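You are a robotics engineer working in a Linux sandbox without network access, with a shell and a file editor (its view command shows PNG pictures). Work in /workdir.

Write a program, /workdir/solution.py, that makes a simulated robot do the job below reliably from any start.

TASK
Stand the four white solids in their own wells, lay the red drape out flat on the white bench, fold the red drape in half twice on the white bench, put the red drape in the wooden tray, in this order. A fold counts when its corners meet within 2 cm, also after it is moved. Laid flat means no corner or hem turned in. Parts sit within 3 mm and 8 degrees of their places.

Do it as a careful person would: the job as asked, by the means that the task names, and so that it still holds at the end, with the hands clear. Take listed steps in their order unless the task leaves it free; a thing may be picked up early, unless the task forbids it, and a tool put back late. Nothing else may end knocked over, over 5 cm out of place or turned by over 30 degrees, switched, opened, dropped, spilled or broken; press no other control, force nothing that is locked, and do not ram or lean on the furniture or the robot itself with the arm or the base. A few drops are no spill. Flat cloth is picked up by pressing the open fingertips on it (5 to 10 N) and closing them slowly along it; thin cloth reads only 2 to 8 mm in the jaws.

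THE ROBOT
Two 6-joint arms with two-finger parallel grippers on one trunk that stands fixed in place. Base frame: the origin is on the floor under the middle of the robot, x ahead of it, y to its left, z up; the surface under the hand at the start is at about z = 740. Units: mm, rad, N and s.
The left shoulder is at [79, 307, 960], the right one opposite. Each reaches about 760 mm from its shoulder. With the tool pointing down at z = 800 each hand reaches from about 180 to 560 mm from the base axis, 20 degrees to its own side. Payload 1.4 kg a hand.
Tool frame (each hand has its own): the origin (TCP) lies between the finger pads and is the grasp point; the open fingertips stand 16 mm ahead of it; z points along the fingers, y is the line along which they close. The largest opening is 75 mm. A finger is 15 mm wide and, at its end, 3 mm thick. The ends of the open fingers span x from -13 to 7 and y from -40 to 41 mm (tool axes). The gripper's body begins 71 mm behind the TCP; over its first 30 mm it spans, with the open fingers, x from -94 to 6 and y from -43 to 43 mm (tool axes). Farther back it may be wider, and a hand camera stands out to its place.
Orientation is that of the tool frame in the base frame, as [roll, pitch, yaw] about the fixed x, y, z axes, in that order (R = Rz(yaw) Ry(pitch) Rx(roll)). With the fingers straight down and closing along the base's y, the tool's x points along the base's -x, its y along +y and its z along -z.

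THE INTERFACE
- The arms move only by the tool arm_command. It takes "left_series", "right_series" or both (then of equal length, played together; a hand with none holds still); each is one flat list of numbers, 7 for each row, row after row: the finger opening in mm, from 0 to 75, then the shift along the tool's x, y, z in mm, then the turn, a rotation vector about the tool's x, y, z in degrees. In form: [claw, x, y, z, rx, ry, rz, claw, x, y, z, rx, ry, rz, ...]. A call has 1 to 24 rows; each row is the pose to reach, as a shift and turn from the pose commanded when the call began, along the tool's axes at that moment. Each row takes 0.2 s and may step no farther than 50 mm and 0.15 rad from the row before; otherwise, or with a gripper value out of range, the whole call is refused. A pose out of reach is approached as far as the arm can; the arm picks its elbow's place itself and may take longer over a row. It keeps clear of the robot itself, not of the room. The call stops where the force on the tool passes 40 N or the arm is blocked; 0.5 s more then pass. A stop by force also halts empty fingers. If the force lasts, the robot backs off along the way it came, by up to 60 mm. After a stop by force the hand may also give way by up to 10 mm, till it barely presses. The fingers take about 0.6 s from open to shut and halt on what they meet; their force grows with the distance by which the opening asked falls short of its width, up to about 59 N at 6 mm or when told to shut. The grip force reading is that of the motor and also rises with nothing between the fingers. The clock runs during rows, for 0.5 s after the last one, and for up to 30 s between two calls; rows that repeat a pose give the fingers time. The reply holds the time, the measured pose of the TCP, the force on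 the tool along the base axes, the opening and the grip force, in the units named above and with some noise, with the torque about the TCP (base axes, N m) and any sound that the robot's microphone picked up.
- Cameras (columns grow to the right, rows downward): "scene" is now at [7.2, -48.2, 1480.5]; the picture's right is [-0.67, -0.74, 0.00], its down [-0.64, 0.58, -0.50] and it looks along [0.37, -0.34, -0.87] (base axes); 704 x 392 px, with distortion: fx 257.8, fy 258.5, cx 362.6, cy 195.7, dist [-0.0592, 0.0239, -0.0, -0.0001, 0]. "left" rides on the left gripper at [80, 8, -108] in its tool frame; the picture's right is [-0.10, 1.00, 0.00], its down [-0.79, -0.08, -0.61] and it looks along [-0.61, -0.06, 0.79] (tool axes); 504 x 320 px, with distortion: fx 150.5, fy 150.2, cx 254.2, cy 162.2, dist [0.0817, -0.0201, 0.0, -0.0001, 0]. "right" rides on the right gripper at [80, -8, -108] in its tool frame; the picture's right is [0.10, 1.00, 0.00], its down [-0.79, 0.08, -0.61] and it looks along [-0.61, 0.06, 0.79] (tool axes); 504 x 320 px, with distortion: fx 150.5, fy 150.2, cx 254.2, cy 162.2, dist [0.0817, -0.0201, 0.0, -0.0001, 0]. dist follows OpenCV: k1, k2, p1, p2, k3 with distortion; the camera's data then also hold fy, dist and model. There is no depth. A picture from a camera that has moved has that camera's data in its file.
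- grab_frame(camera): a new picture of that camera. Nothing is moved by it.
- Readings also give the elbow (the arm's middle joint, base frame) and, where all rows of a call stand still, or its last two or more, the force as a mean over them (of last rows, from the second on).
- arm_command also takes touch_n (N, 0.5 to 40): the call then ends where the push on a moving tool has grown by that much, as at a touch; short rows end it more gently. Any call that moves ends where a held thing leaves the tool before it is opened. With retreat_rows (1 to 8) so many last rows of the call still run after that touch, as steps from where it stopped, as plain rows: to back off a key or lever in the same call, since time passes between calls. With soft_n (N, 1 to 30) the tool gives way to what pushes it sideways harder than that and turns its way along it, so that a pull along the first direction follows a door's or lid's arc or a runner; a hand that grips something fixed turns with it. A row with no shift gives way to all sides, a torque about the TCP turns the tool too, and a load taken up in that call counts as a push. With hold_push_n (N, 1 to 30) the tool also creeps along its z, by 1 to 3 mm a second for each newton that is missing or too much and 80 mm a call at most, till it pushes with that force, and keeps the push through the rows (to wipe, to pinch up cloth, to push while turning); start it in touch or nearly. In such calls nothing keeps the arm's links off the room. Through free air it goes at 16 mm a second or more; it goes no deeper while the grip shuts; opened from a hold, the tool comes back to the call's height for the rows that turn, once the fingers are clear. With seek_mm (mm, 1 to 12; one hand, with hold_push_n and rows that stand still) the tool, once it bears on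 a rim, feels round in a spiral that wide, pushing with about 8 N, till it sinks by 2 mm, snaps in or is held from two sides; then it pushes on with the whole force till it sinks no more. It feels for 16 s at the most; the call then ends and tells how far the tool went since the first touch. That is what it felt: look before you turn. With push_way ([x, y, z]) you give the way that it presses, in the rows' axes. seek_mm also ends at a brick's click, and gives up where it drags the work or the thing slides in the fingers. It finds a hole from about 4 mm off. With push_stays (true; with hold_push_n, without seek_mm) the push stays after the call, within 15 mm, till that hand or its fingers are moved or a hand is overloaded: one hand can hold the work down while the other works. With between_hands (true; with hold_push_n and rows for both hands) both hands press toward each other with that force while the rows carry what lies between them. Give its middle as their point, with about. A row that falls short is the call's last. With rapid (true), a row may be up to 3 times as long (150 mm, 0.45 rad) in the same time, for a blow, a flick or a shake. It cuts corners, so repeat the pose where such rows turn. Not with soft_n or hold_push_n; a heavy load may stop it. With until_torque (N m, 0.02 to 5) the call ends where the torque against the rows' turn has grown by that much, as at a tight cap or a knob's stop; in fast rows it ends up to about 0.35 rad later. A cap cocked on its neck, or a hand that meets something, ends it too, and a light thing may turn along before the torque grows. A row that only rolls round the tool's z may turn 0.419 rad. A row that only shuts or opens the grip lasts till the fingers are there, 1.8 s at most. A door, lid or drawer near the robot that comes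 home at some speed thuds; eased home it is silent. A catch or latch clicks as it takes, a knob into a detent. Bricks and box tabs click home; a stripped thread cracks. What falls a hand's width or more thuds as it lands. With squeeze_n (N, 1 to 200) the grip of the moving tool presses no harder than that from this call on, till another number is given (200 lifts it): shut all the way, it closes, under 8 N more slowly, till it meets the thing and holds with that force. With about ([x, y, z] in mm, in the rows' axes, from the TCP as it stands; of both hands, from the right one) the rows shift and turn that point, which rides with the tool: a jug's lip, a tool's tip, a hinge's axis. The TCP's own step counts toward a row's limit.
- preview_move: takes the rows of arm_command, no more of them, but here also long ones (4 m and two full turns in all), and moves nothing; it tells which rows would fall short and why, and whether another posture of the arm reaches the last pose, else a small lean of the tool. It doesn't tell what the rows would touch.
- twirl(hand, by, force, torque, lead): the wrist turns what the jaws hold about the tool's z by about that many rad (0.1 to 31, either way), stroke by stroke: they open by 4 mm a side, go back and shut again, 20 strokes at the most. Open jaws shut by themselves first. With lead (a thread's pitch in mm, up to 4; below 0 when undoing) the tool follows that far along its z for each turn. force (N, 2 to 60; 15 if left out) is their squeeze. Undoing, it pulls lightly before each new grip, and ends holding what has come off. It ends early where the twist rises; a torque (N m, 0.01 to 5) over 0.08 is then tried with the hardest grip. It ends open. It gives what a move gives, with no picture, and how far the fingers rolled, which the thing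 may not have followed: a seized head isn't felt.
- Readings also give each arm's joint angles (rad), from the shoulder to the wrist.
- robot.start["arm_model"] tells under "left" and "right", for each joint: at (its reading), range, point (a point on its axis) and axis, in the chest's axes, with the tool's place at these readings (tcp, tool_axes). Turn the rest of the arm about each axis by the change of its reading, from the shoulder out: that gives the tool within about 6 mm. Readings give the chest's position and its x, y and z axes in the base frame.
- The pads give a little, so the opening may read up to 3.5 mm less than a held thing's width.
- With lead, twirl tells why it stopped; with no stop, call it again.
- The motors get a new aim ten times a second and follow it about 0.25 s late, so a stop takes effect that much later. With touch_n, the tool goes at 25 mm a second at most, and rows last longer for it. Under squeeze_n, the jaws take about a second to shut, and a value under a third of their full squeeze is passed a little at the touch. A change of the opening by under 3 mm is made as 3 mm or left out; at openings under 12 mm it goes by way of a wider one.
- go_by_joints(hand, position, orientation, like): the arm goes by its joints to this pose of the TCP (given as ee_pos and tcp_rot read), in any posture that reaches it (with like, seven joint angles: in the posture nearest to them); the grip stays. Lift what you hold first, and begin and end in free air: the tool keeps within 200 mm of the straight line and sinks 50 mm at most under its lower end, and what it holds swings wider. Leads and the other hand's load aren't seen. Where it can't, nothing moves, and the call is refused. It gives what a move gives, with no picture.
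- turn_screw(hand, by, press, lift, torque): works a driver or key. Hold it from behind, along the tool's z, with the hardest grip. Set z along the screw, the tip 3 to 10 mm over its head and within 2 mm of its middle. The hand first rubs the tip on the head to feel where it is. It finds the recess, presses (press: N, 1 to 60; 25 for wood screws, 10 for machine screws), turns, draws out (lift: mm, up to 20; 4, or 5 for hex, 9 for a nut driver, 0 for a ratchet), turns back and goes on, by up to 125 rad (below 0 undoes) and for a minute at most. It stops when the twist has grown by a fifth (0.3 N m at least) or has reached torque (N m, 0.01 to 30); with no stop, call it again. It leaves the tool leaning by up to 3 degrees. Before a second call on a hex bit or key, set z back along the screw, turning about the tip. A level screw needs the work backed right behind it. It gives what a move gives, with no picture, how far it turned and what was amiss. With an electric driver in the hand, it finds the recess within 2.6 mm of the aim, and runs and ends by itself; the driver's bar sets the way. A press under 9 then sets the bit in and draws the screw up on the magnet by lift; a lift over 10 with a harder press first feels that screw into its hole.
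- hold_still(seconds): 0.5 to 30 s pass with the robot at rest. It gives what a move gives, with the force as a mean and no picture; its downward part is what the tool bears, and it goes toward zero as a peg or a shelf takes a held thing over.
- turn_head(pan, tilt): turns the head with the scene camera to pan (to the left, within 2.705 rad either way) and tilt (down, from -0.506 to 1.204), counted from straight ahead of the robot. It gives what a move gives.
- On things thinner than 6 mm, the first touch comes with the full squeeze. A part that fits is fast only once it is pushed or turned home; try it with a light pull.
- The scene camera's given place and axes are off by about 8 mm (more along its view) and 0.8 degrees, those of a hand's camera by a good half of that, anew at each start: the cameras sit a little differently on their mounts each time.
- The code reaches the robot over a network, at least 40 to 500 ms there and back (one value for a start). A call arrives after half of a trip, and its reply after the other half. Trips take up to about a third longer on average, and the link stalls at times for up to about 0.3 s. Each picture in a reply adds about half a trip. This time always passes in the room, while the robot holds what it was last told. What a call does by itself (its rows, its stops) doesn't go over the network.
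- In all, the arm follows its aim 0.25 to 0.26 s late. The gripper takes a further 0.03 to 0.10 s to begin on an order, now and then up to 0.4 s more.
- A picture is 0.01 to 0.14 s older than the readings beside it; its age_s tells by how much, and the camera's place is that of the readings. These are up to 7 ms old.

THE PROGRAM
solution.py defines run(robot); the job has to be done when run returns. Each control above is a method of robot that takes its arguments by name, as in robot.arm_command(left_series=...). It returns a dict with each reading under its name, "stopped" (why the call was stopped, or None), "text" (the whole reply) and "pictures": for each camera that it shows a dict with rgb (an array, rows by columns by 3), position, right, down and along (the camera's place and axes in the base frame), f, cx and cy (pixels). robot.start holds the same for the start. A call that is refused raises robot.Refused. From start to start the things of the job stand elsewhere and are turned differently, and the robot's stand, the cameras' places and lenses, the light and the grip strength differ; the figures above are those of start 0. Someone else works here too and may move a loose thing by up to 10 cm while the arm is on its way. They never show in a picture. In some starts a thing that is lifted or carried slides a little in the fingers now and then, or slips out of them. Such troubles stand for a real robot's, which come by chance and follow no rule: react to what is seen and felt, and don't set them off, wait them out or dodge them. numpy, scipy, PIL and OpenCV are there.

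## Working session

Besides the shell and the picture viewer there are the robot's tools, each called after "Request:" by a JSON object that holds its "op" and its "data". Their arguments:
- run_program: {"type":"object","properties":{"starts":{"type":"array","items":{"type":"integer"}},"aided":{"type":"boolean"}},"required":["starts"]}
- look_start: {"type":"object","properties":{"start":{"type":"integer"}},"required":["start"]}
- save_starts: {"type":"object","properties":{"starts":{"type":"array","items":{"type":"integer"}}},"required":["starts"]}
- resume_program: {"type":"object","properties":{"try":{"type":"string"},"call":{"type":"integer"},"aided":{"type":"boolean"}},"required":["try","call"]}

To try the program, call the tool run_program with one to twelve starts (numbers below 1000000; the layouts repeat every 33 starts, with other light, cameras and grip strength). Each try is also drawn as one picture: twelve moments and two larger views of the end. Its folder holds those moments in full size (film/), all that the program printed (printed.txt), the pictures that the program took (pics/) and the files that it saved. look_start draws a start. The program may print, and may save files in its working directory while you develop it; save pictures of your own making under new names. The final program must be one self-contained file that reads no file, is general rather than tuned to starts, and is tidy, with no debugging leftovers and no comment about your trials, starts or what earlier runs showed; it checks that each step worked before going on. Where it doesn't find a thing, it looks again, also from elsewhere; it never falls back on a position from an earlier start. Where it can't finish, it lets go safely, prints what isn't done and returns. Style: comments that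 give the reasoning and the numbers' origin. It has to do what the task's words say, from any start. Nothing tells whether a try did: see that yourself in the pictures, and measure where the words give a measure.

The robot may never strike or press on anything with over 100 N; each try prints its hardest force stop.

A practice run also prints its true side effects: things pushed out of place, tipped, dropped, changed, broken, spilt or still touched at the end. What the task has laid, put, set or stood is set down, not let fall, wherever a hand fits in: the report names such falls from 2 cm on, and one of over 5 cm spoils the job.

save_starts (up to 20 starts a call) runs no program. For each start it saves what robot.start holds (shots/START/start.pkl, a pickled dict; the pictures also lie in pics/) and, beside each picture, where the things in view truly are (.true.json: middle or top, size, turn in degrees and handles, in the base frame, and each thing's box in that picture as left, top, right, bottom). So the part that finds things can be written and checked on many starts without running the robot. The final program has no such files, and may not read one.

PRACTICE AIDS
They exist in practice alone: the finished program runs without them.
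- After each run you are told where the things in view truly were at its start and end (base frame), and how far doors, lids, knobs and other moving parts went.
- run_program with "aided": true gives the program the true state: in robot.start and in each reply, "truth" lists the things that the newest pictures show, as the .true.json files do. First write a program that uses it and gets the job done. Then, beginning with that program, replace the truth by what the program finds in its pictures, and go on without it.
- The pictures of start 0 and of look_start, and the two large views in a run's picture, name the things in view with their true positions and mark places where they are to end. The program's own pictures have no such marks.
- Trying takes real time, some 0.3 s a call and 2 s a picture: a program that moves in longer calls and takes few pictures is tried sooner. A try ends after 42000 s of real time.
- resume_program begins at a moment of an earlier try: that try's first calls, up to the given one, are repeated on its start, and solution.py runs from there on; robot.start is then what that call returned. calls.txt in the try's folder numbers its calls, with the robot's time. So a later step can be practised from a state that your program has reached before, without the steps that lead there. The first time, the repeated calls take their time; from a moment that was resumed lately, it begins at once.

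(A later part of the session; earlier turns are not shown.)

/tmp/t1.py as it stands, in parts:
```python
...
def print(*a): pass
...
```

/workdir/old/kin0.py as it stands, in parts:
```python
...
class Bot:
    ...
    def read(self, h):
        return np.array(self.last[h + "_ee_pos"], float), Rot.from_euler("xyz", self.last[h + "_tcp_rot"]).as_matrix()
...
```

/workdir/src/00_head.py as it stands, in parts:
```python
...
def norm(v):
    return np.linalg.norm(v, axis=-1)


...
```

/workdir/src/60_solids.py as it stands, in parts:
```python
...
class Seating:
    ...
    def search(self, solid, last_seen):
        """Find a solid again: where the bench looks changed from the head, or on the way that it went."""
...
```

```bash
cd /workdir && cat > tools/gath.py <<'EOF'
import glob,re,sys
import numpy as np
rows=[]
g=lambda l:np.array([[int(v) for v in re.search(r' %s (\S+)'%k,l).group(1).split(',')] for k in 'xyz'])
for d in sorted(sum([glob.glob('runs/%s_*'%a) for a in sys.argv[1:]],[])):
    L=open(d+'/log.txt').read().split('\n'); st=0; S={}
    for l in L:
        if l.startswith('   packet'): st=1; S={'lean':[]}
        if not st: continue
        if l.startswith('   agreement'): S['lean'].append(l.split('] [')[1].split(']')[0].split()[1])
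        for k in ('before','pressed','shut','hang'):
            if l.startswith('T '+k+' ') and k not in S: S[k]=l
        if 'hang' in S and (l.startswith('T folded') or l.startswith('T LAID')):
            b,p,s,h,f=(g(x) for x in (S['before'],S['pressed'],S['shut'],S['hang'],l)); o=np.argsort(h[0])
            tp=lambda k:np.array([[int(v) for v in a.split(',')]+[float(w)] for a,w in re.findall(r'tip (\S+) w(\S+)',S[k])])
            w=max(np.linalg.norm(f[:,i]-f[:,j]) for i in range(4) for j in range(4))
            side=np.sign(b[0]); o=np.lexsort((b[2],side))
            t=tp('pressed')
            rows.append((w,'%-10s %3d | x %s y %s | travel %s | tip %s %s | w %s %s lean %s'%(d[5:].replace('start',''),w,b[0,o],b[1,o]-int(t[1,1]),((p-s)[0]*side)[o].astype(int),t[0,:3].astype(int),t[1,:3].astype(int),tp('shut')[:,3],tp('hang')[:,3],S['lean'])))
            st=0
for w,r in sorted(rows): print(re.sub(r'\s+',' ',r).replace("'",''))
EOF
python3 tools/gath.py 163 165 166
```

```text
166_25 11 | x [-196 -193 187 193] y [-28 -28 -25 -28] | travel [15 16 14 16] | tip [-2 81 -1] [ -4 -73 4] | w [2.2 3. ] [2.2 3. ] lean [10., 35.]
163_17 11 | x [-199 -198 198 195] y [-20 -19 -23 -26] | travel [17 19 12 16] | tip [-1 85 -1] [ 0 -76 4] | w [2. 3.1] [2. 3.1] lean [15., 25.]
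163_29 11 | x [-191 -196 197 200] y [-22 -23 -19 -21] | travel [20 22 18 20] | tip [ 0 85 0] [ 0 -78 0] | w [2. 3.2] [2. 3.2] lean [15., -20.]
163_22 11 | x [-197 -198 189 195] y [-24 -19 -24 -28] | travel [17 18 16 17] | tip [-4 88 -1] [ 0 -73 3] | w [2.2 2.9] [2.2 2.9] lean [15., -20.]
165_73 11 | x [-193 -193 197 200] y [-20 -19 -13 -20] | travel [14 16 15 17] | tip [-4 87 -1] [ -1 -75 0] | w [2.9 3.6] [2.9 3.6] lean [25., -10.]
165_82 12 | x [-190 -183 194 195] y [-26 -26 -14 -14] | travel [12 12 15 16] | tip [-1 85 6] [ 0 -77 -2] | w [2.4 3. ] [2.7 3. ] lean [40., 0.]
163_12 12 | x [-196 -199 197 198] y [-18 -19 -19 -21] | travel [14 13 20 19] | tip [ 0 86 0] [ -1 -77 -1] | w [2.7 3. ] [2.7 3. ] lean [25., -10.]
165_90 12 | x [-194 -187 193 195] y [-21 -23 -21 -22] | travel [16 15 16 19] | tip [ 1 85 3] [ 1 -74 -1] | w [1.9 3.7] [2.1 3.5] lean [45., 5.]
166_93 13 | x [-196 -194 194 199] y [-23 -25 -23 -22] | travel [17 18 16 17] | tip [ 0 81 -1] [ 2 -73 2] | w [2. 2.9] [2. 2.9] lean [15., -20.]
163_25 13 | x [-199 -199 192 195] y [-29 -28 -22 -27] | travel [10 10 18 19] | tip [-3 84 -1] [ -5 -74 5] | w [2.2 2.6] [2.2 2.6] lean [10., 35.]
166_22 16 | x [-201 -200 189 196] y [-17 -20 -25 -27] | travel [16 18 15 18] | tip [-3 86 -1] [ -2 -75 2] | w [1.8 2.9] [1.8 2.5] lean [20., -15.]
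163_0 16 | x [-197 -193 190 199] y [-20 -19 -21 -23] | travel [17 16 33 28] | tip [ 0 80 6] [ 0 -74 -2] | w [2.2 3. ] [2.2 3. ] lean [30., -10.]
165_80 16 | x [-199 -199 192 197] y [-21 -23 -27 -28] | travel [15 17 22 23] | tip [-1 84 -2] [ -3 -75 -2] | w [2.1 3. ] [2.1 2.9] lean [15., -20.]
165_97 16 | x [-195 -193 195 198] y [-21 -21 -17 -22] | travel [15 14 16 15] | tip [-2 84 -1] [ 1 -77 1] | w [2. 2.8] [2.2 2.6] lean [20., -15.]
163_4 16 | x [-191 -194 193 192] y [-27 -26 -31 -24] | travel [12 14 16 16] | tip [ 1 84 -2] [ -2 -71 -3] | w [1.7 2.3] [1.6 2.2] lean [40., -5.]
163_21 17 | x [-203 -198 188 197] y [-18 -21 -25 -26] | travel [19 17 16 19] | tip [-1 86 -1] [ -2 -75 1] | w [1.7 2.5] [1.7 2.5] lean [10., -30.]
166_12 17 | x [-195 -197 197 197] y [-19 -22 -7 -14] | travel [12 15 20 19] | tip [-1 85 -1] [ -2 -79 -1] | w [2.7 3. ] [2.7 2.7] lean [25., -10.]
163_26 17 | x [-197 -194 194 195] y [-24 -23 -20 -24] | travel [15 15 19 18] | tip [-3 85 1] [ 0 -75 -3] | w [2.2 2.9] [2.2 2.9] lean [15., -20.]
165_84 18 | x [-195 -196 194 189] y [-23 -24 -19 -16] | travel [14 13 15 15] | tip [-2 82 0] [ 5 -77 -1] | w [2.6 3. ] [2.6 3. ] lean [15., -20.]
165_96 18 | x [-191 -195 198 196] y [-26 -25 -16 -24] | travel [12 13 21 41] | tip [ 1 85 2] [ 0 -73 -1] | w [2.8 3. ] [2.8 3. ] lean [35., -10.]
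166_74 19 | x [-197 -192 188 193] y [-17 -11 -23 -26] | travel [12 14 16 21] | tip [-3 84 0] [ -7 -78 -3] | w [2.2 3.2] [2.2 2.9] lean [10., -25.]
165_77 25 | x [-188 -193 198 184] y [-20 -24 -25 -10] | travel [13 13 19 19] | tip [-2 83 -2] [ 1 -74 6] | w [2.1 2.6] [2.1 2.5] lean [-10., 35.]
166_29 27 | x [-192 -193 200 192] y [-26 -26 -20 -5] | travel [20 20 20 18] | tip [-1 83 0] [ 4 -76 1] | w [2. 2.7] [2.2 2.7] lean [15., -20.]
165_73 29 | x [-194 -195 198 195] y [-20 -19 -15 -17] | travel [13 14 17 20] | tip [-4 79 0] [ -2 -76 1] | w [2.2 2.2] [2.2 1.8] lean [25., -15.]
166_80 31 | x [-198 -184 194 185] y [-22 -7 -19 -11] | travel [21 21 24 23] | tip [-2 86 -2] [ -2 -77 -2] | w [1.9 2.2] [1.9 2.2] lean [15., -20.]
165_72 32 | x [-199 -183 195 202] y [-10 -11 -16 -16] | travel [17 15 19 19] | tip [-3 87 0] [ -2 -80 0] | w [2. 2.3] [2. 2.3] lean [15., -20.]
165_77 35 | x [-192 -195 195 191] y [-28 -23 -29 -28] | travel [22 26 25 25] | tip [-1 82 -2] [ -6 -71 6] | w [2.2 2.6] [2.2 2.6] lean [5., 40.]
163_8 35 | x [-196 -189 199 194] y [ -7 -17 -26 -26] | travel [43 35 20 20] | tip [-2 86 -1] [ 0 -75 -1] | w [1.8 2.8] [1.8 2.4] lean [5., -30.]
165_74 36 | x [-195 -196 188 193] y [-24 -26 -23 -24] | travel [ 9 9 20 23] | tip [-1 84 1] [ -6 -76 -3] | w [2.2 3.2] [2.2 3.2] lean [20., -20.]
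166_82 39 | x [-192 -183 188 187] y [-20 -16 -28 -21] | travel [14 14 13 15] | tip [-1 81 6] [ 0 -72 -2] | w [2.4 3.3] [2.4 3.3] lean [45., 5.]
166_26 42 | x [-199 -191 193 195] y [-23 -23 -27 -23] | travel [ 9 11 43 44] | tip [-3 84 1] [ 0 -76 -3] | w [2.2 2.2] [2.2 2.2] lean [15., -20.]
165_93 57 | x [-199 -195 195 198] y [-17 -21 -20 -23] | travel [22 20 12 13] | tip [-2 83 0] [ 2 -75 2] | w [2.2 2.4] [2.2 2.4] lean [20., -15.]
166_0 82 | x [-193 -182 197 193] y [-24 -9 -20 -21] | travel [17 16 16 16] | tip [-2 80 6] [ -2 -71 -1] | w [3. 3.3] [3. 3.3] lean [35., -10.]
165_82 160 | x [-191 -189 197 201] y [-27 -26 -27 -26] | travel [ 7 12 7 18] | tip [ 1 82 6] [ 1 -72 -2] | w [2.1 1.8] [2.1 1.8] lean [35., 0.]
166_21 270 | x [-196 -195 191 198] y [-20 -22 -24 -24] | travel [10 14 8 17] | tip [-1 85 0] [ 1 -75 0] | w [2. 2.2] [1.7 2.2] lean [15., -20.]
```

```bash
cd /workdir && for d in runs/16[356]_*; do awk -v d=${d#runs/} '/^RESULT fold/{r=$2" "$3" "$4" "$5; sub(/ z.*/,"",r); getline; printf "%s:[%s chk %s] ", "", r, $2} END{print d}' $d/log.txt; done | sed 's/fold/f/g; s/://g'
```

```text
[f1 [5. 9.] chk 7] [f2 17 chk 12] 163_start0
[f1 [4. 5.] chk 8] [f2 12 chk 8] [f2 17 chk 17] 163_start12
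[f1 [1. 4.] chk 5] [f2 12 chk 10] [f2 40 chk 30] 163_start17
[f1 [ 4. 13.] chk 10] [f2 17 chk 10] [f2 16 chk 13] 163_start21
[f1 [6. 7.] chk 5] [f2 12 chk 6] [f2 17 chk 9] 163_start22
163_start24
[f1 [1. 7.] chk 9] [f2 14 chk 10] [f2 7 chk 8] 163_start25
[f1 [2. 5.] chk 6] [f2 17 chk 5] [f2 8 chk 5] 163_start26
[f1 [4. 5.] chk 6] [f2 12 chk 6] [f2 14 chk 13] 163_start29
163_start31
[f1 [4. 6.] chk 10] [f2 17 chk 14] 163_start4
[f1 [ 4. 15.] chk 7] [f2 36 chk 15] 163_start8
165_start67
[f1 [ 8. 20.] chk 10] [f2 33 chk 9] [f2 8 chk 10] 165_start72
[f1 [ 2. 15.] chk 5] [f2 30 chk 18] [f1 [8. 8.] chk 5] [f2 12 chk 7] [f2 5 chk 9] 165_start73
[f1 [3. 4.] chk 4] [f2 36 chk 4] [f2 7 chk 7] 165_start74
[f1 [3. 5.] chk 7] [f2 36 chk 9] [f1 [ 6. 23.] chk 7] [f2 26 chk 7] 165_start77
[f1 [4. 5.] chk 5] [f2 17 chk 6] [f2 28 chk 15] 165_start80
[f1 [3. 4.] chk 8] [f2 160 chk 61] [f1 [1. 6.] chk 10] [f2 12 chk 6] [f2 20 chk 7] 165_start82
[f1 [ 5. 12.] chk 7] [f2 18 chk 7] [f2 20 chk 6] 165_start84
[f1 [1. 5.] chk 5] [f2 13 chk 6] [f2 15 chk 18] 165_start90
[f1 [6. 6.] chk 5] [f2 57 chk 10] [f2 21 chk 19] [f1 [14. 19.] chk 14] 165_start93
[f1 [8. 8.] chk 10] [f2 19 chk 10] [f2 33 chk 18] 165_start96
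[f1 [3. 6.] chk 5] [f2 17 chk 4] [f2 10 chk 8] 165_start97
[f1 [ 4. 23.] chk 12] [f2 85 chk 9] [f2 13 chk 8] 166_start0
[f1 [5. 9.] chk 9] [f2 15 chk 9] [f2 16 chk 11] 166_start12
[f1 [3. 7.] chk 9] [f2 246 chk 166] [f2 260 chk 83] 166_start21
[f1 [4. 9.] chk 5] [f2 51 chk 5] [f2 13 chk 6] 166_start22
[f1 [4. 8.] chk 7] [f2 208 chk 66] 166_start25
[f1 [4. 7.] chk 6] [f2 46 chk 27] [f2 45 chk 15] 166_start26
[f1 [ 2. 19.] chk 7] [f2 28 chk 10] [f2 27 chk 8] 166_start29
[f1 [ 5. 19.] chk 10] [f2 30 chk 8] [f2 57 chk 37] 166_start74
166_start8
[f1 [22. 22.] chk 5] [f2 38 chk 13] [f2 36 chk 13] 166_start80
[f1 [14. 15.] chk 7] [f2 56 chk 8] [f2 26 chk 10] 166_start82
[f1 [3. 6.] chk 7] [f2 312 chk 147] 166_start93
```

```bash
cd /workdir && python3 - <<'EOF'
import glob,re
import numpy as np
np.set_printoptions(precision=1,suppress=True)
for key in ('touch','skim','pulled'):
    V=[]
    for f in glob.glob('runs/16[356]_*/log.txt'):
        for l in open(f):
            if l.startswith('   '+key):
                V+=[[float(x) for x in m.split()] for m in re.findall(r'\[(.*?)\]',l)]
    V=np.array(V); print(key,len(V)); print(np.percentile(V,[2,10,25,50,75,90,98],axis=0).T)
EOF
grep -n "def first\b\|^def first\|^def at_height\|^def level\|^def unit\|^def norm\|^def heading" -A3 src/00_head.py src/10_kin.py | head -50
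```

```text
touch 926
[[-5.  -3.4 -2.2 -1.1  0.3  1.6  3.2]
 [-3.2 -2.  -1.   0.2  1.2  2.2  3.5]
 [-1.2 -0.3  0.3  1.3  2.8  4.8  7.3]]
skim 244
[[-2.6 -1.5 -0.4  1.   2.8  4.6  7. ]
 [-3.3 -1.8 -0.9 -0.   1.1  2.2  3.8]
 [-4.8 -2.8 -1.7 -0.3  1.   2.7  5.1]]
pulled 242
[[-4.6 -2.2 -1.   0.5  1.6  2.7  3.8]
 [-9.  -5.5 -3.1 -0.2  3.1  5.4  7.4]
 [-4.2 -2.6 -1.5 -0.5  0.2  1.6  3.9]]
src/00_head.py:51:def norm(v):
src/00_head.py-52-    return np.linalg.norm(v, axis=-1)
src/00_head.py-53-
src/00_head.py-54-
src/00_head.py:55:def unit(v):
src/00_head.py-56-    v = np.asarray(v, float)
src/00_head.py-57-    return v / np.maximum(norm(v), 1e-9)[..., None]
src/00_head.py-58-
--
src/00_head.py:60:def heading(v):
src/00_head.py-61-    return np.arctan2(v[1], v[0])
src/00_head.py-62-
src/00_head.py-63-
src/00_head.py:64:def level(angle):
src/00_head.py-65-    """The level unit vector with that heading."""
src/00_head.py-66-    return np.array([np.cos(angle), np.sin(angle), 0.0])
src/00_head.py-67-
--
src/00_head.py:73:def at_height(p, z):
src/00_head.py-74-    return np.array([p[0], p[1], z], float)
src/00_head.py-75-
src/00_head.py-76-
src/00_head.py:77:def first(items):
src/00_head.py-78-    return items[0]
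```

```bash
cd /workdir && ls src tools && wc -l src/* && cat src/75_hands.py
```

```text
src:
00_head.py
10_kin.py
20_motion.py
30_view.py
35_body.py
40_calib.py
45_find_solids.py
50_cell.py
60_solids.py
65_room.py
70_see_drape.py
75_hands.py
80_spread.py
85_fold.py
88_stow.py
90_job.py
x_dev.py
x_drape.py
x_full.py
x_job.py
x_lay.py
x_retry.py
x_run.py

tools:
b.sh
big.py
body.py
cells.py
check_draw.py
check_iron.py
check_sites.py
cornerview.py
crop.py
dm.py
dry.py
dry2.py
first.py
gath.py
hist.py
known.pkl
l.sh
lib.py
log.sh
map_turn.py
mk_sites.py
mont.py
names.py
near.py
pl.py
plans.py
plot.py
r.sh
seq.py
sites.pkl
states.py
sub.py
sum.sh
t.sh
tab.py
tipview.py
top.py
tx.py
txt.py
zoom.py
    78 src/00_head.py
   124 src/10_kin.py
   309 src/20_motion.py
   150 src/30_view.py
   189 src/35_body.py
   117 src/40_calib.py
   164 src/45_find_solids.py
   289 src/50_cell.py
   323 src/60_solids.py
    96 src/65_room.py
   141 src/70_see_drape.py
   529 src/75_hands.py
   301 src/80_spread.py
   184 src/85_fold.py
   114 src/88_stow.py
    88 src/90_job.py
   111 src/x_dev.py
     9 src/x_drape.py
     8 src/x_full.py
    21 src/x_job.py
    59 src/x_lay.py
    14 src/x_retry.py
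    11 src/x_run.py
  3429 total
# -------------------------------------------------------- handling the drape

FINGERTIP = np.array([0.0, 0.0, TIP])
TIP_HALF = 7.0  # half the length of a fingertip's end
PRESS = 7.0  # N
FIRM = 10.0  # N; with less, the wrist's friction can keep one of two open fingers off the cloth
LIGHT = 4.0  # N; this gathers only the top layer
EMPTY = 0.6  # shut fingers read 0 mm, with one layer between them 1.4 mm or more


class Pinch:
    """Where the two fingertips come down: the inner one on the cloth, where it stays, and the
    outer one on the bench beside it, from where it shoves the edge against the other."""

    span = 58.0
    tipped = 0.033  # rad; the outer finger stands 2 mm lower, so that no edge gets under it
    drift = 0.5     # the share of the span by which the hand moves as it shuts
    rise = 0.0      # the height of the point midway between the fingertips

    def __init__(self, inner, way, merit=0.0, span=None):
        self.inner, self.way, self.merit, self.span = at_height(inner, BENCH_Z), way, merit, span or self.span
        self.p, self.outer = self.inner - self.span / 2 * way, self.inner - self.span * way
        self.yaw = heading(way) + np.pi / 2


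class Pleat(Pinch):
    """A pinch with both fingertips on the cloth.

    The cloth keeps the crease of a pinch, so that an edge stays turned in after it.
    A pleat, though, can be drawn flat again by the fingers that made it.
    """

    span, tipped = 56.0, 0.0
    drift = 0.35   # a hand that is ahead of its fingers rocks onto the inner one
    margin = 16.0  # from the hems to the outer fingertip, which may land 8 mm off
    depth = span + margin


class CornerPleat(Pleat):
    """A short pleat, for a corner that juts out of a heap by little."""

    span, margin = 48.0, 10.0


class DiagonalPleat(Pleat):
    """A pleat across a corner; two of them are opened by pulling the corners apart."""

    span, margin = 58.0, 28.0


class Toe(DiagonalPleat):
    """The fingers of such a pleat when it is open again; only the outer one bears on the cloth."""

    tipped, drift = 0.12, 0.0
    rise = DiagonalPleat.span / 2 * np.sin(tipped)


class MiddlePleat(Pleat):
    """A pleat that both fingers gather alike, so that its ridge forms midway."""

    span, drift = 50.0, 0.0


class Scoop(Pinch):
    """Slanted fingers, of which the outer one slides under an edge that stands up, 2 mm over the bench."""

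    span, tipped = 40.0, 0.55
    rise = 2 + span / 2 * np.sin(tipped)


class Dab(Pinch):
    """Shut fingertips that only press on the cloth."""

    span, tipped = 0.0, 0.0


class Spread(Dab):
    """Open fingertips that only press on the cloth."""

    span = 74.0


def dabs(place, way):
    """Ways to press shut fingertips on a place."""
    return [Dab(place, rz(turn) @ way) for turn in np.arange(4) * np.pi / 4]


def diagonal_pleat(corner, hems, kind=DiagonalPleat):
    """A pleat whose crest cuts a corner off, given the ways of the two hems from there."""
    way = unit(hems[0] + hems[1])
    return kind(corner + (kind.margin + kind.span) * way, way)


def hem_ways(left, right):
    """The ways of the two hems from either end of a third, as seen from outside the cloth."""
    along = unit(right - left)
    return [(way, np.cross(UP, along)) for way in (along, -along)]


def middle_pleats(left, right, margins=(Pleat.margin, Pleat.margin), kind=MiddlePleat):
    """Pleats at both ends of a line along which the drape is to be lifted."""
    along = unit(right - left)
    away = np.cross(UP, along)
    return [kind(end + margin * way + kind.span / 2 * away, away)
            for end, way, margin in zip((left, right), (along, -along), margins)]


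def tip_pinches(point, hems, across):
    """Ways to pinch a tip of the cloth; it hangs best from fingers that close across the lifted edge."""
    middle = unit(hems[0] + hems[1])
    # From here on the cloth is wide enough for a fingertip that is a few millimetres off.
    base = point + min(14 / norm(np.cross(middle, hems[0])), 30) * middle
    ways = [rz(np.radians(skew)) @ middle for skew in range(-45, 46, 15)]
    return [Pinch(base + 30 * way, way, 0.2 * way @ across) for way in ways]


def corner_pleats(tip, across, deeper):
    """Ways to pleat a tip, so much deeper in than its width demands."""
    lifted, side = sorted(tip.hems, key=lambda hem: hem @ across)
    outer = tip.p + (Pleat.margin * lifted + CornerPleat.margin * side) / max(np.sin(tip.angle), 0.45)
    ways = (unit(side + share * lifted) for share in (0.0, 0.25, 0.55, 1.0))
    return [CornerPleat(outer + (deeper + CornerPleat.span) * way, way, way @ side - 0.6) for way in ways]


class Grip:
    """A way for an arm to stand on a pinch."""

    def __init__(self, arm, pinch, yaw, lean):
        self.arm, self.pinch, self.yaw, self.lean = arm, pinch, yaw, lean
        self.R = turn_matrix(pinch.tipped * np.cross(pinch.way, UP)) @ tool_turn(yaw, lean)
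        self.facing = np.sign(self.R[:, 1] @ pinch.way)  # which of the fingers is the inner one
        self.merit = pinch.merit - 0.3 * lean ** 2
        self.q = arm.joints(*self.pose())

    def turns_into(self, other):
        """Whether the hand gets from this grip to another with the same finger inside, by the short way round."""
        return (self.arm, self.facing) == (other.arm, other.facing) and abs(self.yaw - other.yaw) < 2.2

    def pose(self, height=0.0, shut=False):
        """The tool's pose with the lowest corners of its fingertips so high over the bench."""
        lowest = FINGERTIP - [TIP_HALF * np.clip(8 * self.R[2, 0], -1, 1), 0, 0]
        middle = self.pinch.p + shut * self.pinch.drift * self.pinch.span * self.pinch.way - self.R @ FINGERTIP
        return at_height(middle, BENCH_Z + self.pinch.rise + height - self.R[2] @ lowest), self.R


def resampled(points, count):
    """So many points at even steps along a broken line, its first point left out."""
    return spread_over(points, count, np.cumsum(np.append(0, norm(np.diff(points, axis=0)) + 1e-6)))


def give_way(wishes, tilts, obstacles=()):
    """Tilt hands about their fingertips ({arm: (place, turn)}) no more than reach, obstacles and each other demand.

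    The search begins at tilts, a rotation vector for each hand. Gives the new
    tilts, the joint angles by hand, and by how much the worst margin falls short.
    """
    def poses(x):
        turns = [turn_matrix(tilt) @ R for tilt, (_, R) in zip(x.reshape(-1, 3), wishes.values())]
        return {arm: (tip - R @ FINGERTIP, R) for R, (arm, (tip, _)) in zip(turns, wishes.items())}

    def joints(x):
        return {arm.hand: arm.joints(*pose) for arm, pose in poses(x).items()}

    def lacks(x):
        margins = [arm.leeways(*pose) - 0.1 for arm, pose in poses(x).items()]
        for p, R in poses(x).values():
            balls = OPEN_HAND[BEHIND_FINGERS]
            margins += [[(thing.gap(p + balls[:, :3] @ R.T) - balls[:, 3] - 12).min() / 100] for thing in obstacles]
        if len(wishes) == 2:
            margins.append([(arms_gap(**joints(x)) - ARMS_APART) / 150])
        return np.maximum(-np.concatenate(margins), 0)

    def residuals(x):
        # A twist about the vertical wrinkles the cloth more than a tilt does.
        return np.concatenate([x * np.tile([1, 1, 1.5], len(wishes)), 0.7 * (x - tilts), 15 * lacks(x)])

    if tilts.any() or lacks(tilts).any():
        tilts = least_squares(lambda x: residuals(x - 1), tilts + 1, diff_step=2e-3, ftol=1e-2, xtol=1e-3,
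                              x_scale=0.1, max_nfev=25).x.round(3) - 1
    return tilts, joints(tilts), lacks(tilts).max()


def tilted(toward, degrees):
    """The turn that takes the top of an upright hand that way."""
    return turn_matrix(np.radians(degrees) * np.cross(UP, toward))


def openings(grips):
    return {grip.arm: grip.pinch.span for grip in grips}


def fingertips(pose):
    return pose[0] + pose[1] @ FINGERTIP


class Hands:
    """Pinching, carrying and releasing cloth."""

    def __init__(self, cell):
        self.cell = cell
        self.held = {}     # the grip of each arm that holds cloth
        self.bearing = {}  # the turn that is wished for its hand
        self.tilt = {}     # and how that has given way

    def obstacles(self, tray):
        """What the hands must keep clear of; of the tray, only its walls."""
        walls = [TRAY_WALL.at(tray.place(136 * level(side)), tray.R @ rz(side)) for side in np.arange(4) * np.pi / 2]
        return walls + [thing for thing in self.cell.obstacles(but=SHEET) if thing is not self.cell.tray]

    def grips(self, arm, pinches, tray=None):
        """The grips of an arm on any of the pinches that are within its reach, the best first."""
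        grips, obstacles, balls = [], self.obstacles(tray or self.cell.tray), hand_balls(pinches[0].span)
        balls = balls[balls[:, 2] < 0]  # the fingertips are meant to touch the bench
        pinches = [pinch for pinch in pinches if min(
            thing.gap(np.linspace(pinch.outer, pinch.inner, 4) + 6 * UP).min() for thing in obstacles) > 15]
        for pinch, flip in itertools.product(pinches, (0, np.pi)):
            azimuth = heading(pinch.p - arm.shoulder)
            for lean in LEANS:
                grip = Grip(arm, pinch, azimuth + wrap(pinch.yaw + flip - azimuth), lean)
                ease = self.cell.ease(arm, *grip.pose(), balls, obstacles)
                grip.merit += min(ease, 0.45) - 0.03 * abs(grip.yaw - azimuth)
                grips += [grip] * bool(ease > 0.05)
        return sorted(grips, key=lambda grip: -grip.merit)

    def pair(self, for_left, for_right, suits=bool, tray=None, apart=ARMS_APART):
        """The best grips of both hands, on their choices of pinches, that keep the arms apart, or None."""
        lefts = list(filter(suits, self.grips(self.cell.left, for_left, tray)))
        pairs = itertools.product(lefts, lefts and filter(suits, self.grips(self.cell.right, for_right, tray)))
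        for pair in sorted(pairs, key=lambda pair: -pair[0].merit - pair[1].merit)[:8000]:
            if (arms_gap(pair[0].q, pair[1].q) > apart
                    and arms_gap(*(grip.arm.joints(*grip.pose(LIFT)) for grip in pair)) > apart):
                return pair
        return None

    def toes(self, ends):
        """The fingers on the ends of a hem that has been set down."""
        return [[diagonal_pleat(end, hems, Toe)] for end, hems in zip(ends, hem_ways(*ends))]

    def hem_pair(self, pleats, goals):
        """Grips on the ends of a hem with which it can be set down again at goals, or None."""
        landings = [grip for arm, toes in zip(self.cell.arms, self.toes(goals)) for grip in self.grips(arm, toes)]
        return self.pair(*zip(pleats), lambda grip: any(grip.turns_into(landing) for landing in landings))

    def hover(self, grips):
        self.cell.travel_all({grip.arm: grip.pose(LIFT) for grip in grips}, claw=openings(grips), rest=0)
        self.cell.play({grip.arm: grip.arm.line(*grip.pose(40), 20) for grip in grips})

    def approach(self, grips, outline):
        """Bring the hands over their pinches, and see that the drape still lies as in outline."""
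        cell = self.cell
        self.hover(grips)
        views = [cell.look(grip.arm) for grip in grips]
        shares = [outline.agreement(view, grip.pinch.p) for grip, view in zip(grips, views)]
        for grip, view in zip(grips, views): show(view, [], "over" + grip.arm.hand[0], [outline.points[::3], [grip.pinch.inner, grip.pinch.outer]], 1)  # dev
        for grip, share in zip(grips, shares): print("   agreement %.2f" % share, grip.arm.hand, grip.pinch.inner[:2], np.degrees([grip.yaw, grip.lean]).round(), "%.2f" % grip.merit, type(grip.pinch).__name__)  # dev
        if min(shares) < 0.75:
            # Glare can hide the cloth's colour from a hand's camera, so the head has the last word.
            view = cell.glance()
            if min(outline.agreement(view, grip.pinch.p) for grip in grips) < 0.88:
                raise Moved("the drape no longer lies where it was seen")
            self.hover(grips)

    def press(self, grips, force, within=np.inf):
        """Set the fingertips down, within so many mm along the line on which they close, and press them on.

        Under the push the cloth goes along with them, so it is the first touch that counts.
        """
        cell, arms = self.cell, [grip.arm for grip in grips]
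        cell.play({grip.arm: grip.arm.line(*grip.pose(30), 20, rows=3) for grip in grips}, claw=openings(grips))
        cell.settle(arms, tries=2)
        # A push that begins in the air would swing the soft hand aside.
        cell.play({grip.arm: grip.arm.line(*grip.pose(-1), 5) for grip in grips}, rest=1)
        if any(arm.pose[0][2] > arm.goal[0][2] + 18 for arm in arms):
            raise Moved("a finger has landed on something")
        print("   touch", *[arm.pose[0] - arm.goal[0] for arm in arms])  # dev
        for _ in range(4):
            misses = {grip: (grip.pinch.p - fingertips(grip.arm.pose)) @ grip.pinch.way for grip in grips}
            if within < 99: print("   misses", np.array(list(misses.values())))  # dev
            aims = {grip.arm: grip.arm.goal[0] + 0.7 * miss * grip.pinch.way
                    for grip, miss in misses.items() if abs(miss) > within}
            if not aims:
                break
            cell.play({arm: arm.line(arm.goal[0] + 8 * UP, rows=2) + [arm.joints(aim + 20 * UP, arm.goal[1])] * 2
                       for arm, aim in aims.items()}, rest=0)
            cell.play({arm: arm.line(aim, step=5) for arm, aim in aims.items()}, rest=1)
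        cell.play({arm: arm.line(arm.goal[0] + UP, rows=3) for arm in arms}, push=-force * UP)
        for grip in grips:
            self.bearing[grip.arm], self.tilt[grip.arm] = grip.R, np.zeros(3)

    def pinch(self, grips, force):
        """Press the open fingertips down, close them slowly and lift them a little.

        It takes the force only to start the pleat; at the end it would draw in more cloth than was meant.
        """
        cell, arms = self.cell, [grip.arm for grip in grips]
        self.press(grips, force)
        for arm in arms: print("   pressed", arm.hand, arm.pose[0] - arm.goal[0], arm.force)  # dev
        self.held.update({grip.arm: grip for grip in grips})
        cell.play({grip.arm: grip.arm.line(*grip.pose(shut=True), rows=10) for grip in grips},
                  push=-0.65 * force * UP, claw=0.0)
        for arm in arms: print("   shut", arm.hand, arm.pose[0] - arm.goal[0], arm.force)  # dev
        cell.play({grip.arm: grip.arm.line(*grip.pose(15, shut=True), 7) for grip in grips})
        print("   widths", [arm.width for arm in arms], "call", SPY[0].calls)  # dev

    def scoop(self, grips, far):
        """Set the fingers down, advance them so far and shut them."""
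        cell, arms = self.cell, [grip.arm for grip in grips]
        cell.play({grip.arm: grip.arm.line(*grip.pose(25), 20, rows=2) for grip in grips}, claw=openings(grips))
        cell.settle(arms, tries=2)
        cell.play({grip.arm: grip.arm.line(*grip.pose(), 6) for grip in grips}, rest=0)
        cell.play({grip.arm: grip.arm.line(grip.arm.goal[0] + far * grip.pinch.way, step=6) for grip in grips})
        print("   scoop", *[g.arm.pose[0] - g.arm.goal[0] for g in grips]); trace(cell, "under", look=cell.right)  # dev
        cell.stay(arms, 6, claw=0.0)
        for grip in grips:
            self.held[grip.arm], self.bearing[grip.arm], self.tilt[grip.arm] = grip, grip.R, np.zeros(3)
        if any(arm.width < EMPTY for arm in arms):
            raise Moved("the fingers got no cloth")

    def course(self, ways, vectors, step):
        """Joint rows that take the fingertips along broken lines ({arm: points}) while the hands turn by rotation vectors.

        Cloth doesn't mind a twist, so the hands give way as far as the arms need it. Also gives
        how they have given way in the end, and by how much each row falls short of its margins.
        """
        lines = [[fingertips(arm.goal), *points] for arm, points in ways.items()]
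        count = int(max(*150 * norm(list(vectors.values())),
                        *(norm(np.diff(line, axis=0)).sum() for line in lines)) / step) + 1
        tilts, rows, lacks = np.concatenate([self.tilt[arm] for arm in ways]), [], []
        for t, *places in zip(np.arange(1, count + 1) / count, *(resampled(line, count) for line in lines)):
            near = [thing for thing in self.cell.obstacles(but=SHEET) if thing.gap(np.array(places)).min() < 180]
            tilts, joints, lack = give_way({arm: (p, turn_matrix(t * vectors[arm]) @ self.bearing[arm])
                                            for arm, p in zip(ways, places)}, tilts, near)
            rows.append(joints)
            lacks.append(lack)
        return rows, tilts.reshape(-1, 3), lacks

    def carry(self, ways, turn=np.eye(3), step=25.0, **options):
        """Take the fingertips along broken lines while the hands turn by a matrix, or by one each."""
        vectors = {arm: turn_vector(turn[arm] if isinstance(turn, dict) else turn) for arm in ways}
        rows, tilts, lacks = self.course(ways, vectors, step)
        if max(lacks) > 0.02 or abs(tilts).max() > 0.5: print("   lack %.2f" % max(lacks), np.degrees(tilts).round().ravel())  # dev
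        if max(lacks) > 0.2:
            raise Failed("the hands cannot carry the drape that way")
        for arm, tilt in zip(ways, tilts):
            self.tilt[arm], self.bearing[arm] = tilt, turn_matrix(vectors[arm]) @ self.bearing[arm]
        self.cell.play({arm: [row[arm.hand] for row in rows] for arm in ways}, **options)
        if any(arm.claw == 0 and arm.width < EMPTY for arm in self.held):
            raise Failed("the drape has slipped from the fingers")

    def can_hold(self, ways):
        """Whether the hands, borne as they are, get along these ways with ease."""
        _, tilts, lacks = self.course(ways, {arm: np.zeros(3) for arm in ways}, 25.0)
        return max(lacks) < 0.03 and norm(tilts).max() < 1.4

    def slide_plan(self, start, end, turn):
        """The best grips at both ends of a slide, during which the hand turns; None if there are none."""
        plans = []
        for arm, way in itertools.product(self.cell.arms, np.arange(12) * np.pi / 12):
            ends = [self.grips(arm, [Spread(p + Spread.span / 2 * level(yaw), level(yaw))])
                    for p, yaw in ((start, way), (end, way + turn))]
            plans += [(a.merit + b.merit, a, b) for a, b in itertools.product(*ends) if abs(b.yaw - a.yaw - turn) < 1]
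        return max(plans, key=first)[1:] if plans else None

    def slide(self, outline, start, end, turn):
        """Press two spread fingertips on the folded drape and take it along the bench."""
        plan = self.slide_plan(start, end, turn)
        if not plan:
            raise Failed("no hand can slide the folded drape there")
        start, end = plan
        self.approach([start], outline)
        self.press([start], 4)
        count = int(max(norm(end.pinch.p - start.pinch.p) / 12, abs(end.yaw - start.yaw) / 0.08)) + 2
        knots = spread_over([(grip.yaw, grip.lean, *grip.pinch.p) for grip in (start, end)], count)
        rows = [Grip(start.arm, Dab(p, level(yaw + np.pi / 2)), yaw, lean).q for yaw, lean, *p in knots]
        self.cell.play({start.arm: rows}, push=-3 * UP)
        print("   slid", start.arm.pose[0] - start.arm.goal[0], start.arm.force, np.degrees(turn_vector(start.arm.pose[1] @ start.arm.goal[1].T)))  # dev
        self.cell.move(start.arm, start.arm.goal[0] + LIFT * UP, step=12, rest=0)

    @property
    def span(self):
        """How far the fingertips of the two hands are apart."""
        return norm(fingertips(self.cell.left.pose) - fingertips(self.cell.right.pose))

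    def raise_both(self, height, rest=2):
        self.carry({arm: [fingertips(arm.goal) + height * UP] for arm in self.cell.arms}, step=16, rest=rest)

    def draw(self, outline, spots, middle, turn):
        """Press on two spots of the drape and slide them along the bench, till their middle is elsewhere and they have turned."""
        start, arms = spots.mean(0), self.cell.arms
        grips = self.pair(*(dabs(spot, unit(spot - start)) for spot in spots))
        if not grips:
            raise Failed("the hands cannot both reach the drape")
        self.approach(grips, outline)
        self.press(grips, 3)
        # The hands part a little, lest they push up a ridge.
        self.carry({arm: [at_height(start + t * (middle - start), BENCH_Z + 2) + rz(t * turn) @ (arm_of + 4 * t * unit(arm_of))
                          for t in np.linspace(0, 1, 9)[1:]] for arm, arm_of in zip(arms, spots - start)},
                   rz(turn), step=12, push=-2 * UP)
        self.raise_both(LIFT)

    def smooth(self, left, right, inward):
        """Stroke two corners outward, which topples one that stands up, press them flat and pull their hem taut.

        The pull goes along the threads; across them it would ruck the cloth up.
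        """
        cell, along = self.cell, unit(left - right)
        outward = dict(zip(cell.arms, (along, -along)))
        ways = [unit(inward - way) for way in outward.values()]
        grips = self.pair(*(dabs(corner + 14 * way, along) for corner, way in zip((left, right), ways)),
                          apart=ARMS_APART + 70)  # the strokes begin so much closer together
        if not grips:
            return
        self.hover(grips)
        cell.play({grip.arm: grip.arm.line(grip.pose(25)[0] + 50 * way, step=15) for grip, way in zip(grips, ways)}, rest=0)
        cell.play({grip.arm: grip.arm.line(grip.pose(8)[0] + 45 * way, step=6) for grip, way in zip(grips, ways)})
        cell.settle(cell.arms, tries=1)
        print("   skim", *[arm.pose[0] - arm.goal[0] for arm in cell.arms])  # dev
        cell.play({grip.arm: grip.arm.line(*grip.pose(7), 9) for grip in grips}, rest=1)
        cell.play({grip.arm: grip.arm.line(*grip.pose(), rows=3) for grip in grips}, push=-6 * UP)
        was = self.span  # dev
        cell.play({arm: arm.line(arm.goal[0] + 12 * way, rows=5) for arm, way in outward.items()},
                  push={arm: 6.0 * (0.5 * way - UP) for arm, way in outward.items()})
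        print("   pulled %.0f" % (self.span - was), *[(arm.pose[0] - arm.goal[0]) for arm in cell.arms])  # dev
        self.ease_off(outward)

    def ease_off(self, outward):
        """End a pull ({arm: its way}) and rise; hands that rose while pulling would snatch the cloth along."""
        self.cell.play({arm: arm.line(arm.goal[0] - 4 * way, rows=2) for arm, way in outward.items()}, push=-3 * UP, rest=0)
        self.cell.play({arm: arm.line(arm.goal[0] + LIFT * UP, step=15) for arm in outward}, rest=0)

    def abreast(self, frame, span, *stations):
        """Ways for both hands, span apart, through stations (x, z) of a frame."""
        return {arm: [frame.place(np.array([x, side * span / 2, z])) for x, z in stations]
                for arm, side in zip(self.cell.arms, (1, -1))}

    def landing(self, ends):
        """The grips in which the hands that hold a hem leave its ends at these places."""
        grips = self.pair(*self.toes(ends), lambda grip: self.held[grip.arm].turns_into(grip))
        if not grips:
            raise Failed("the hem cannot be set down there")
        return grips

    def turns_to(self, bearings):
        return {arm: R @ self.bearing[arm].T for arm, R in bearings.items()}

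    def set_down(self, grips, span):
        """Bring the pleated corners down from the far side, press on their flaps and draw them apart.

        The fingers land pointing outward while they close in a little, which splays the flaps out.
        """
        cell, inner = self.cell, np.array([grip.pinch.inner for grip in grips])
        along = unit(inner[0] - inner[1])
        frame = SHEET.at(inner.mean(0), rz(heading(along) - np.pi / 2))
        splayed = {grip.arm: tilted(grip.pinch.way, 35) @ grip.R for grip in grips}
        self.carry(self.abreast(frame, span, (62, 52)), self.turns_to(splayed), step=20, rest=0)
        self.carry(self.abreast(frame, span, (42, 34)), step=12, rest=0)
        self.carry(self.abreast(frame, span - 20, (40, 8)), step=8, rest=0)
        self.held, outward = {}, dict(zip(cell.arms, (along, -along)))
        pushes = {grip.arm: -PRESS * (UP + 0.4 * grip.pinch.way) for grip in grips}

        def slide(apart, station, **options):
            places = self.abreast(frame, apart, station)
            return {grip.arm: grip.arm.line(places[grip.arm][0] - grip.R @ FINGERTIP, grip.R, **options) for grip in grips}

        cell.play(slide(span - 20, (36, -1), step=25))
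        cell.stay(cell.arms, 2, push=-PRESS * UP, rest=0)
        trace(cell, "set", frame, False)  # dev
        cell.play(slide(span, (0, -1), step=9), push=pushes, rest=0)
        cell.play(slide(span + 14, (-20, Toe.rise - 1), rows=9), Toe.span, pushes, rest=0)
        trace(cell, "opened", frame, False)  # dev
        was = norm(cell.left.pose[0] - cell.right.pose[0])  # dev
        cell.play({arm: arm.line(arm.goal[0] + 8 * way, rows=3) for arm, way in outward.items()},
                  push={arm: PRESS * (0.5 * way - UP) for arm, way in outward.items()})
        print("   tauten %.0f" % (norm(cell.left.pose[0] - cell.right.pose[0]) - was), *[(arm.pose[0] - arm.goal[0], arm.force) for arm in cell.arms])  # dev
        self.ease_off(outward)

    def release(self, toward, opening=50.0, comb=()):
        """Open toward one side only, so that the finger that bears on the cloth doesn't drag it, and rise.

        The pinched hem stands up between the fingers and would topple back. To comb it flat,
        the fingertips first pass points that are given from where they are, with heights over the bench.
        """
        opened, ways, middle = {}, {}, np.mean([arm.goal[0] for arm in self.held], 0)
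        for arm in self.held:
            p, R = arm.goal
            out = opening / 2 * R[:, 1] * np.sign(R[:, 1] @ (toward + 0.5 * unit(p - middle)))
            opened[arm] = [fingertips(arm.goal) + out + 2 * max(0.0, -out[2]) * UP]
            foot = at_height(opened[arm][0], BENCH_Z + abs(out[2]) + TIP_HALF * abs(R[2, 0]))
            ways[arm] = opened[arm] + [foot + point for point in comb]
        self.carry(opened, step=6, claw=opening)
        self.carry({arm: way + [way[-1] + LIFT * UP] for arm, way in ways.items()}, step=10 if len(comb) else 20)
        self.held = {}

    def give_up(self, site):
        """After a mishap: lower what is still held onto the site, and get the hands clear."""
        cell = self.cell
        self.held = {arm: grip for arm, grip in self.held.items() if arm.claw == 0 and arm.width > EMPTY}
        idle = [arm for arm in cell.arms if arm not in self.held]
        try:
            if idle:
                cell.let_go(idle, Pinch.span)
                cell.park(idle)
            if self.held:
                tips = {arm: fingertips(arm.goal) for arm in self.held}
                middle = np.mean(list(tips.values()), 0)
                # Cloth that hangs is drawn out over the site; cloth that lies is left there.
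                way = [at_height(middle, BENCH_Z + 20)]
                if middle[2] > CLEAR_Z:
                    way = site.place(np.array([[-60, 0, middle[2] - BENCH_Z], [130, 0, 20]]))
                self.carry({arm: tip - middle + np.array(way) for arm, tip in tips.items()}, step=20)
                self.release(site.R[:, 0])
        except Failed as trouble:
            print(f"Letting go where the hands are: {trouble}.")
            for arm in cell.arms:
                arm.claw = Pinch.span
            cell.back_off(cell.arms)
            self.held = {}

    def stretch(self, most):
        """Draw the hands apart till the cloth between them is taut; gives their distance."""
        left, right = arms = self.cell.arms
        while True:
            ends = [fingertips(arm.goal) for arm in arms]
            asked, span = norm(ends[0] - ends[1]), self.span
            if asked - span > 18 or asked > most:
                print("   stretch %.0f %.0f" % (asked, span))  # dev
                return span
            out = 10 * unit(ends[0] - ends[1])
            self.carry({left: [ends[0] + out], right: [ends[1] - out]})
```

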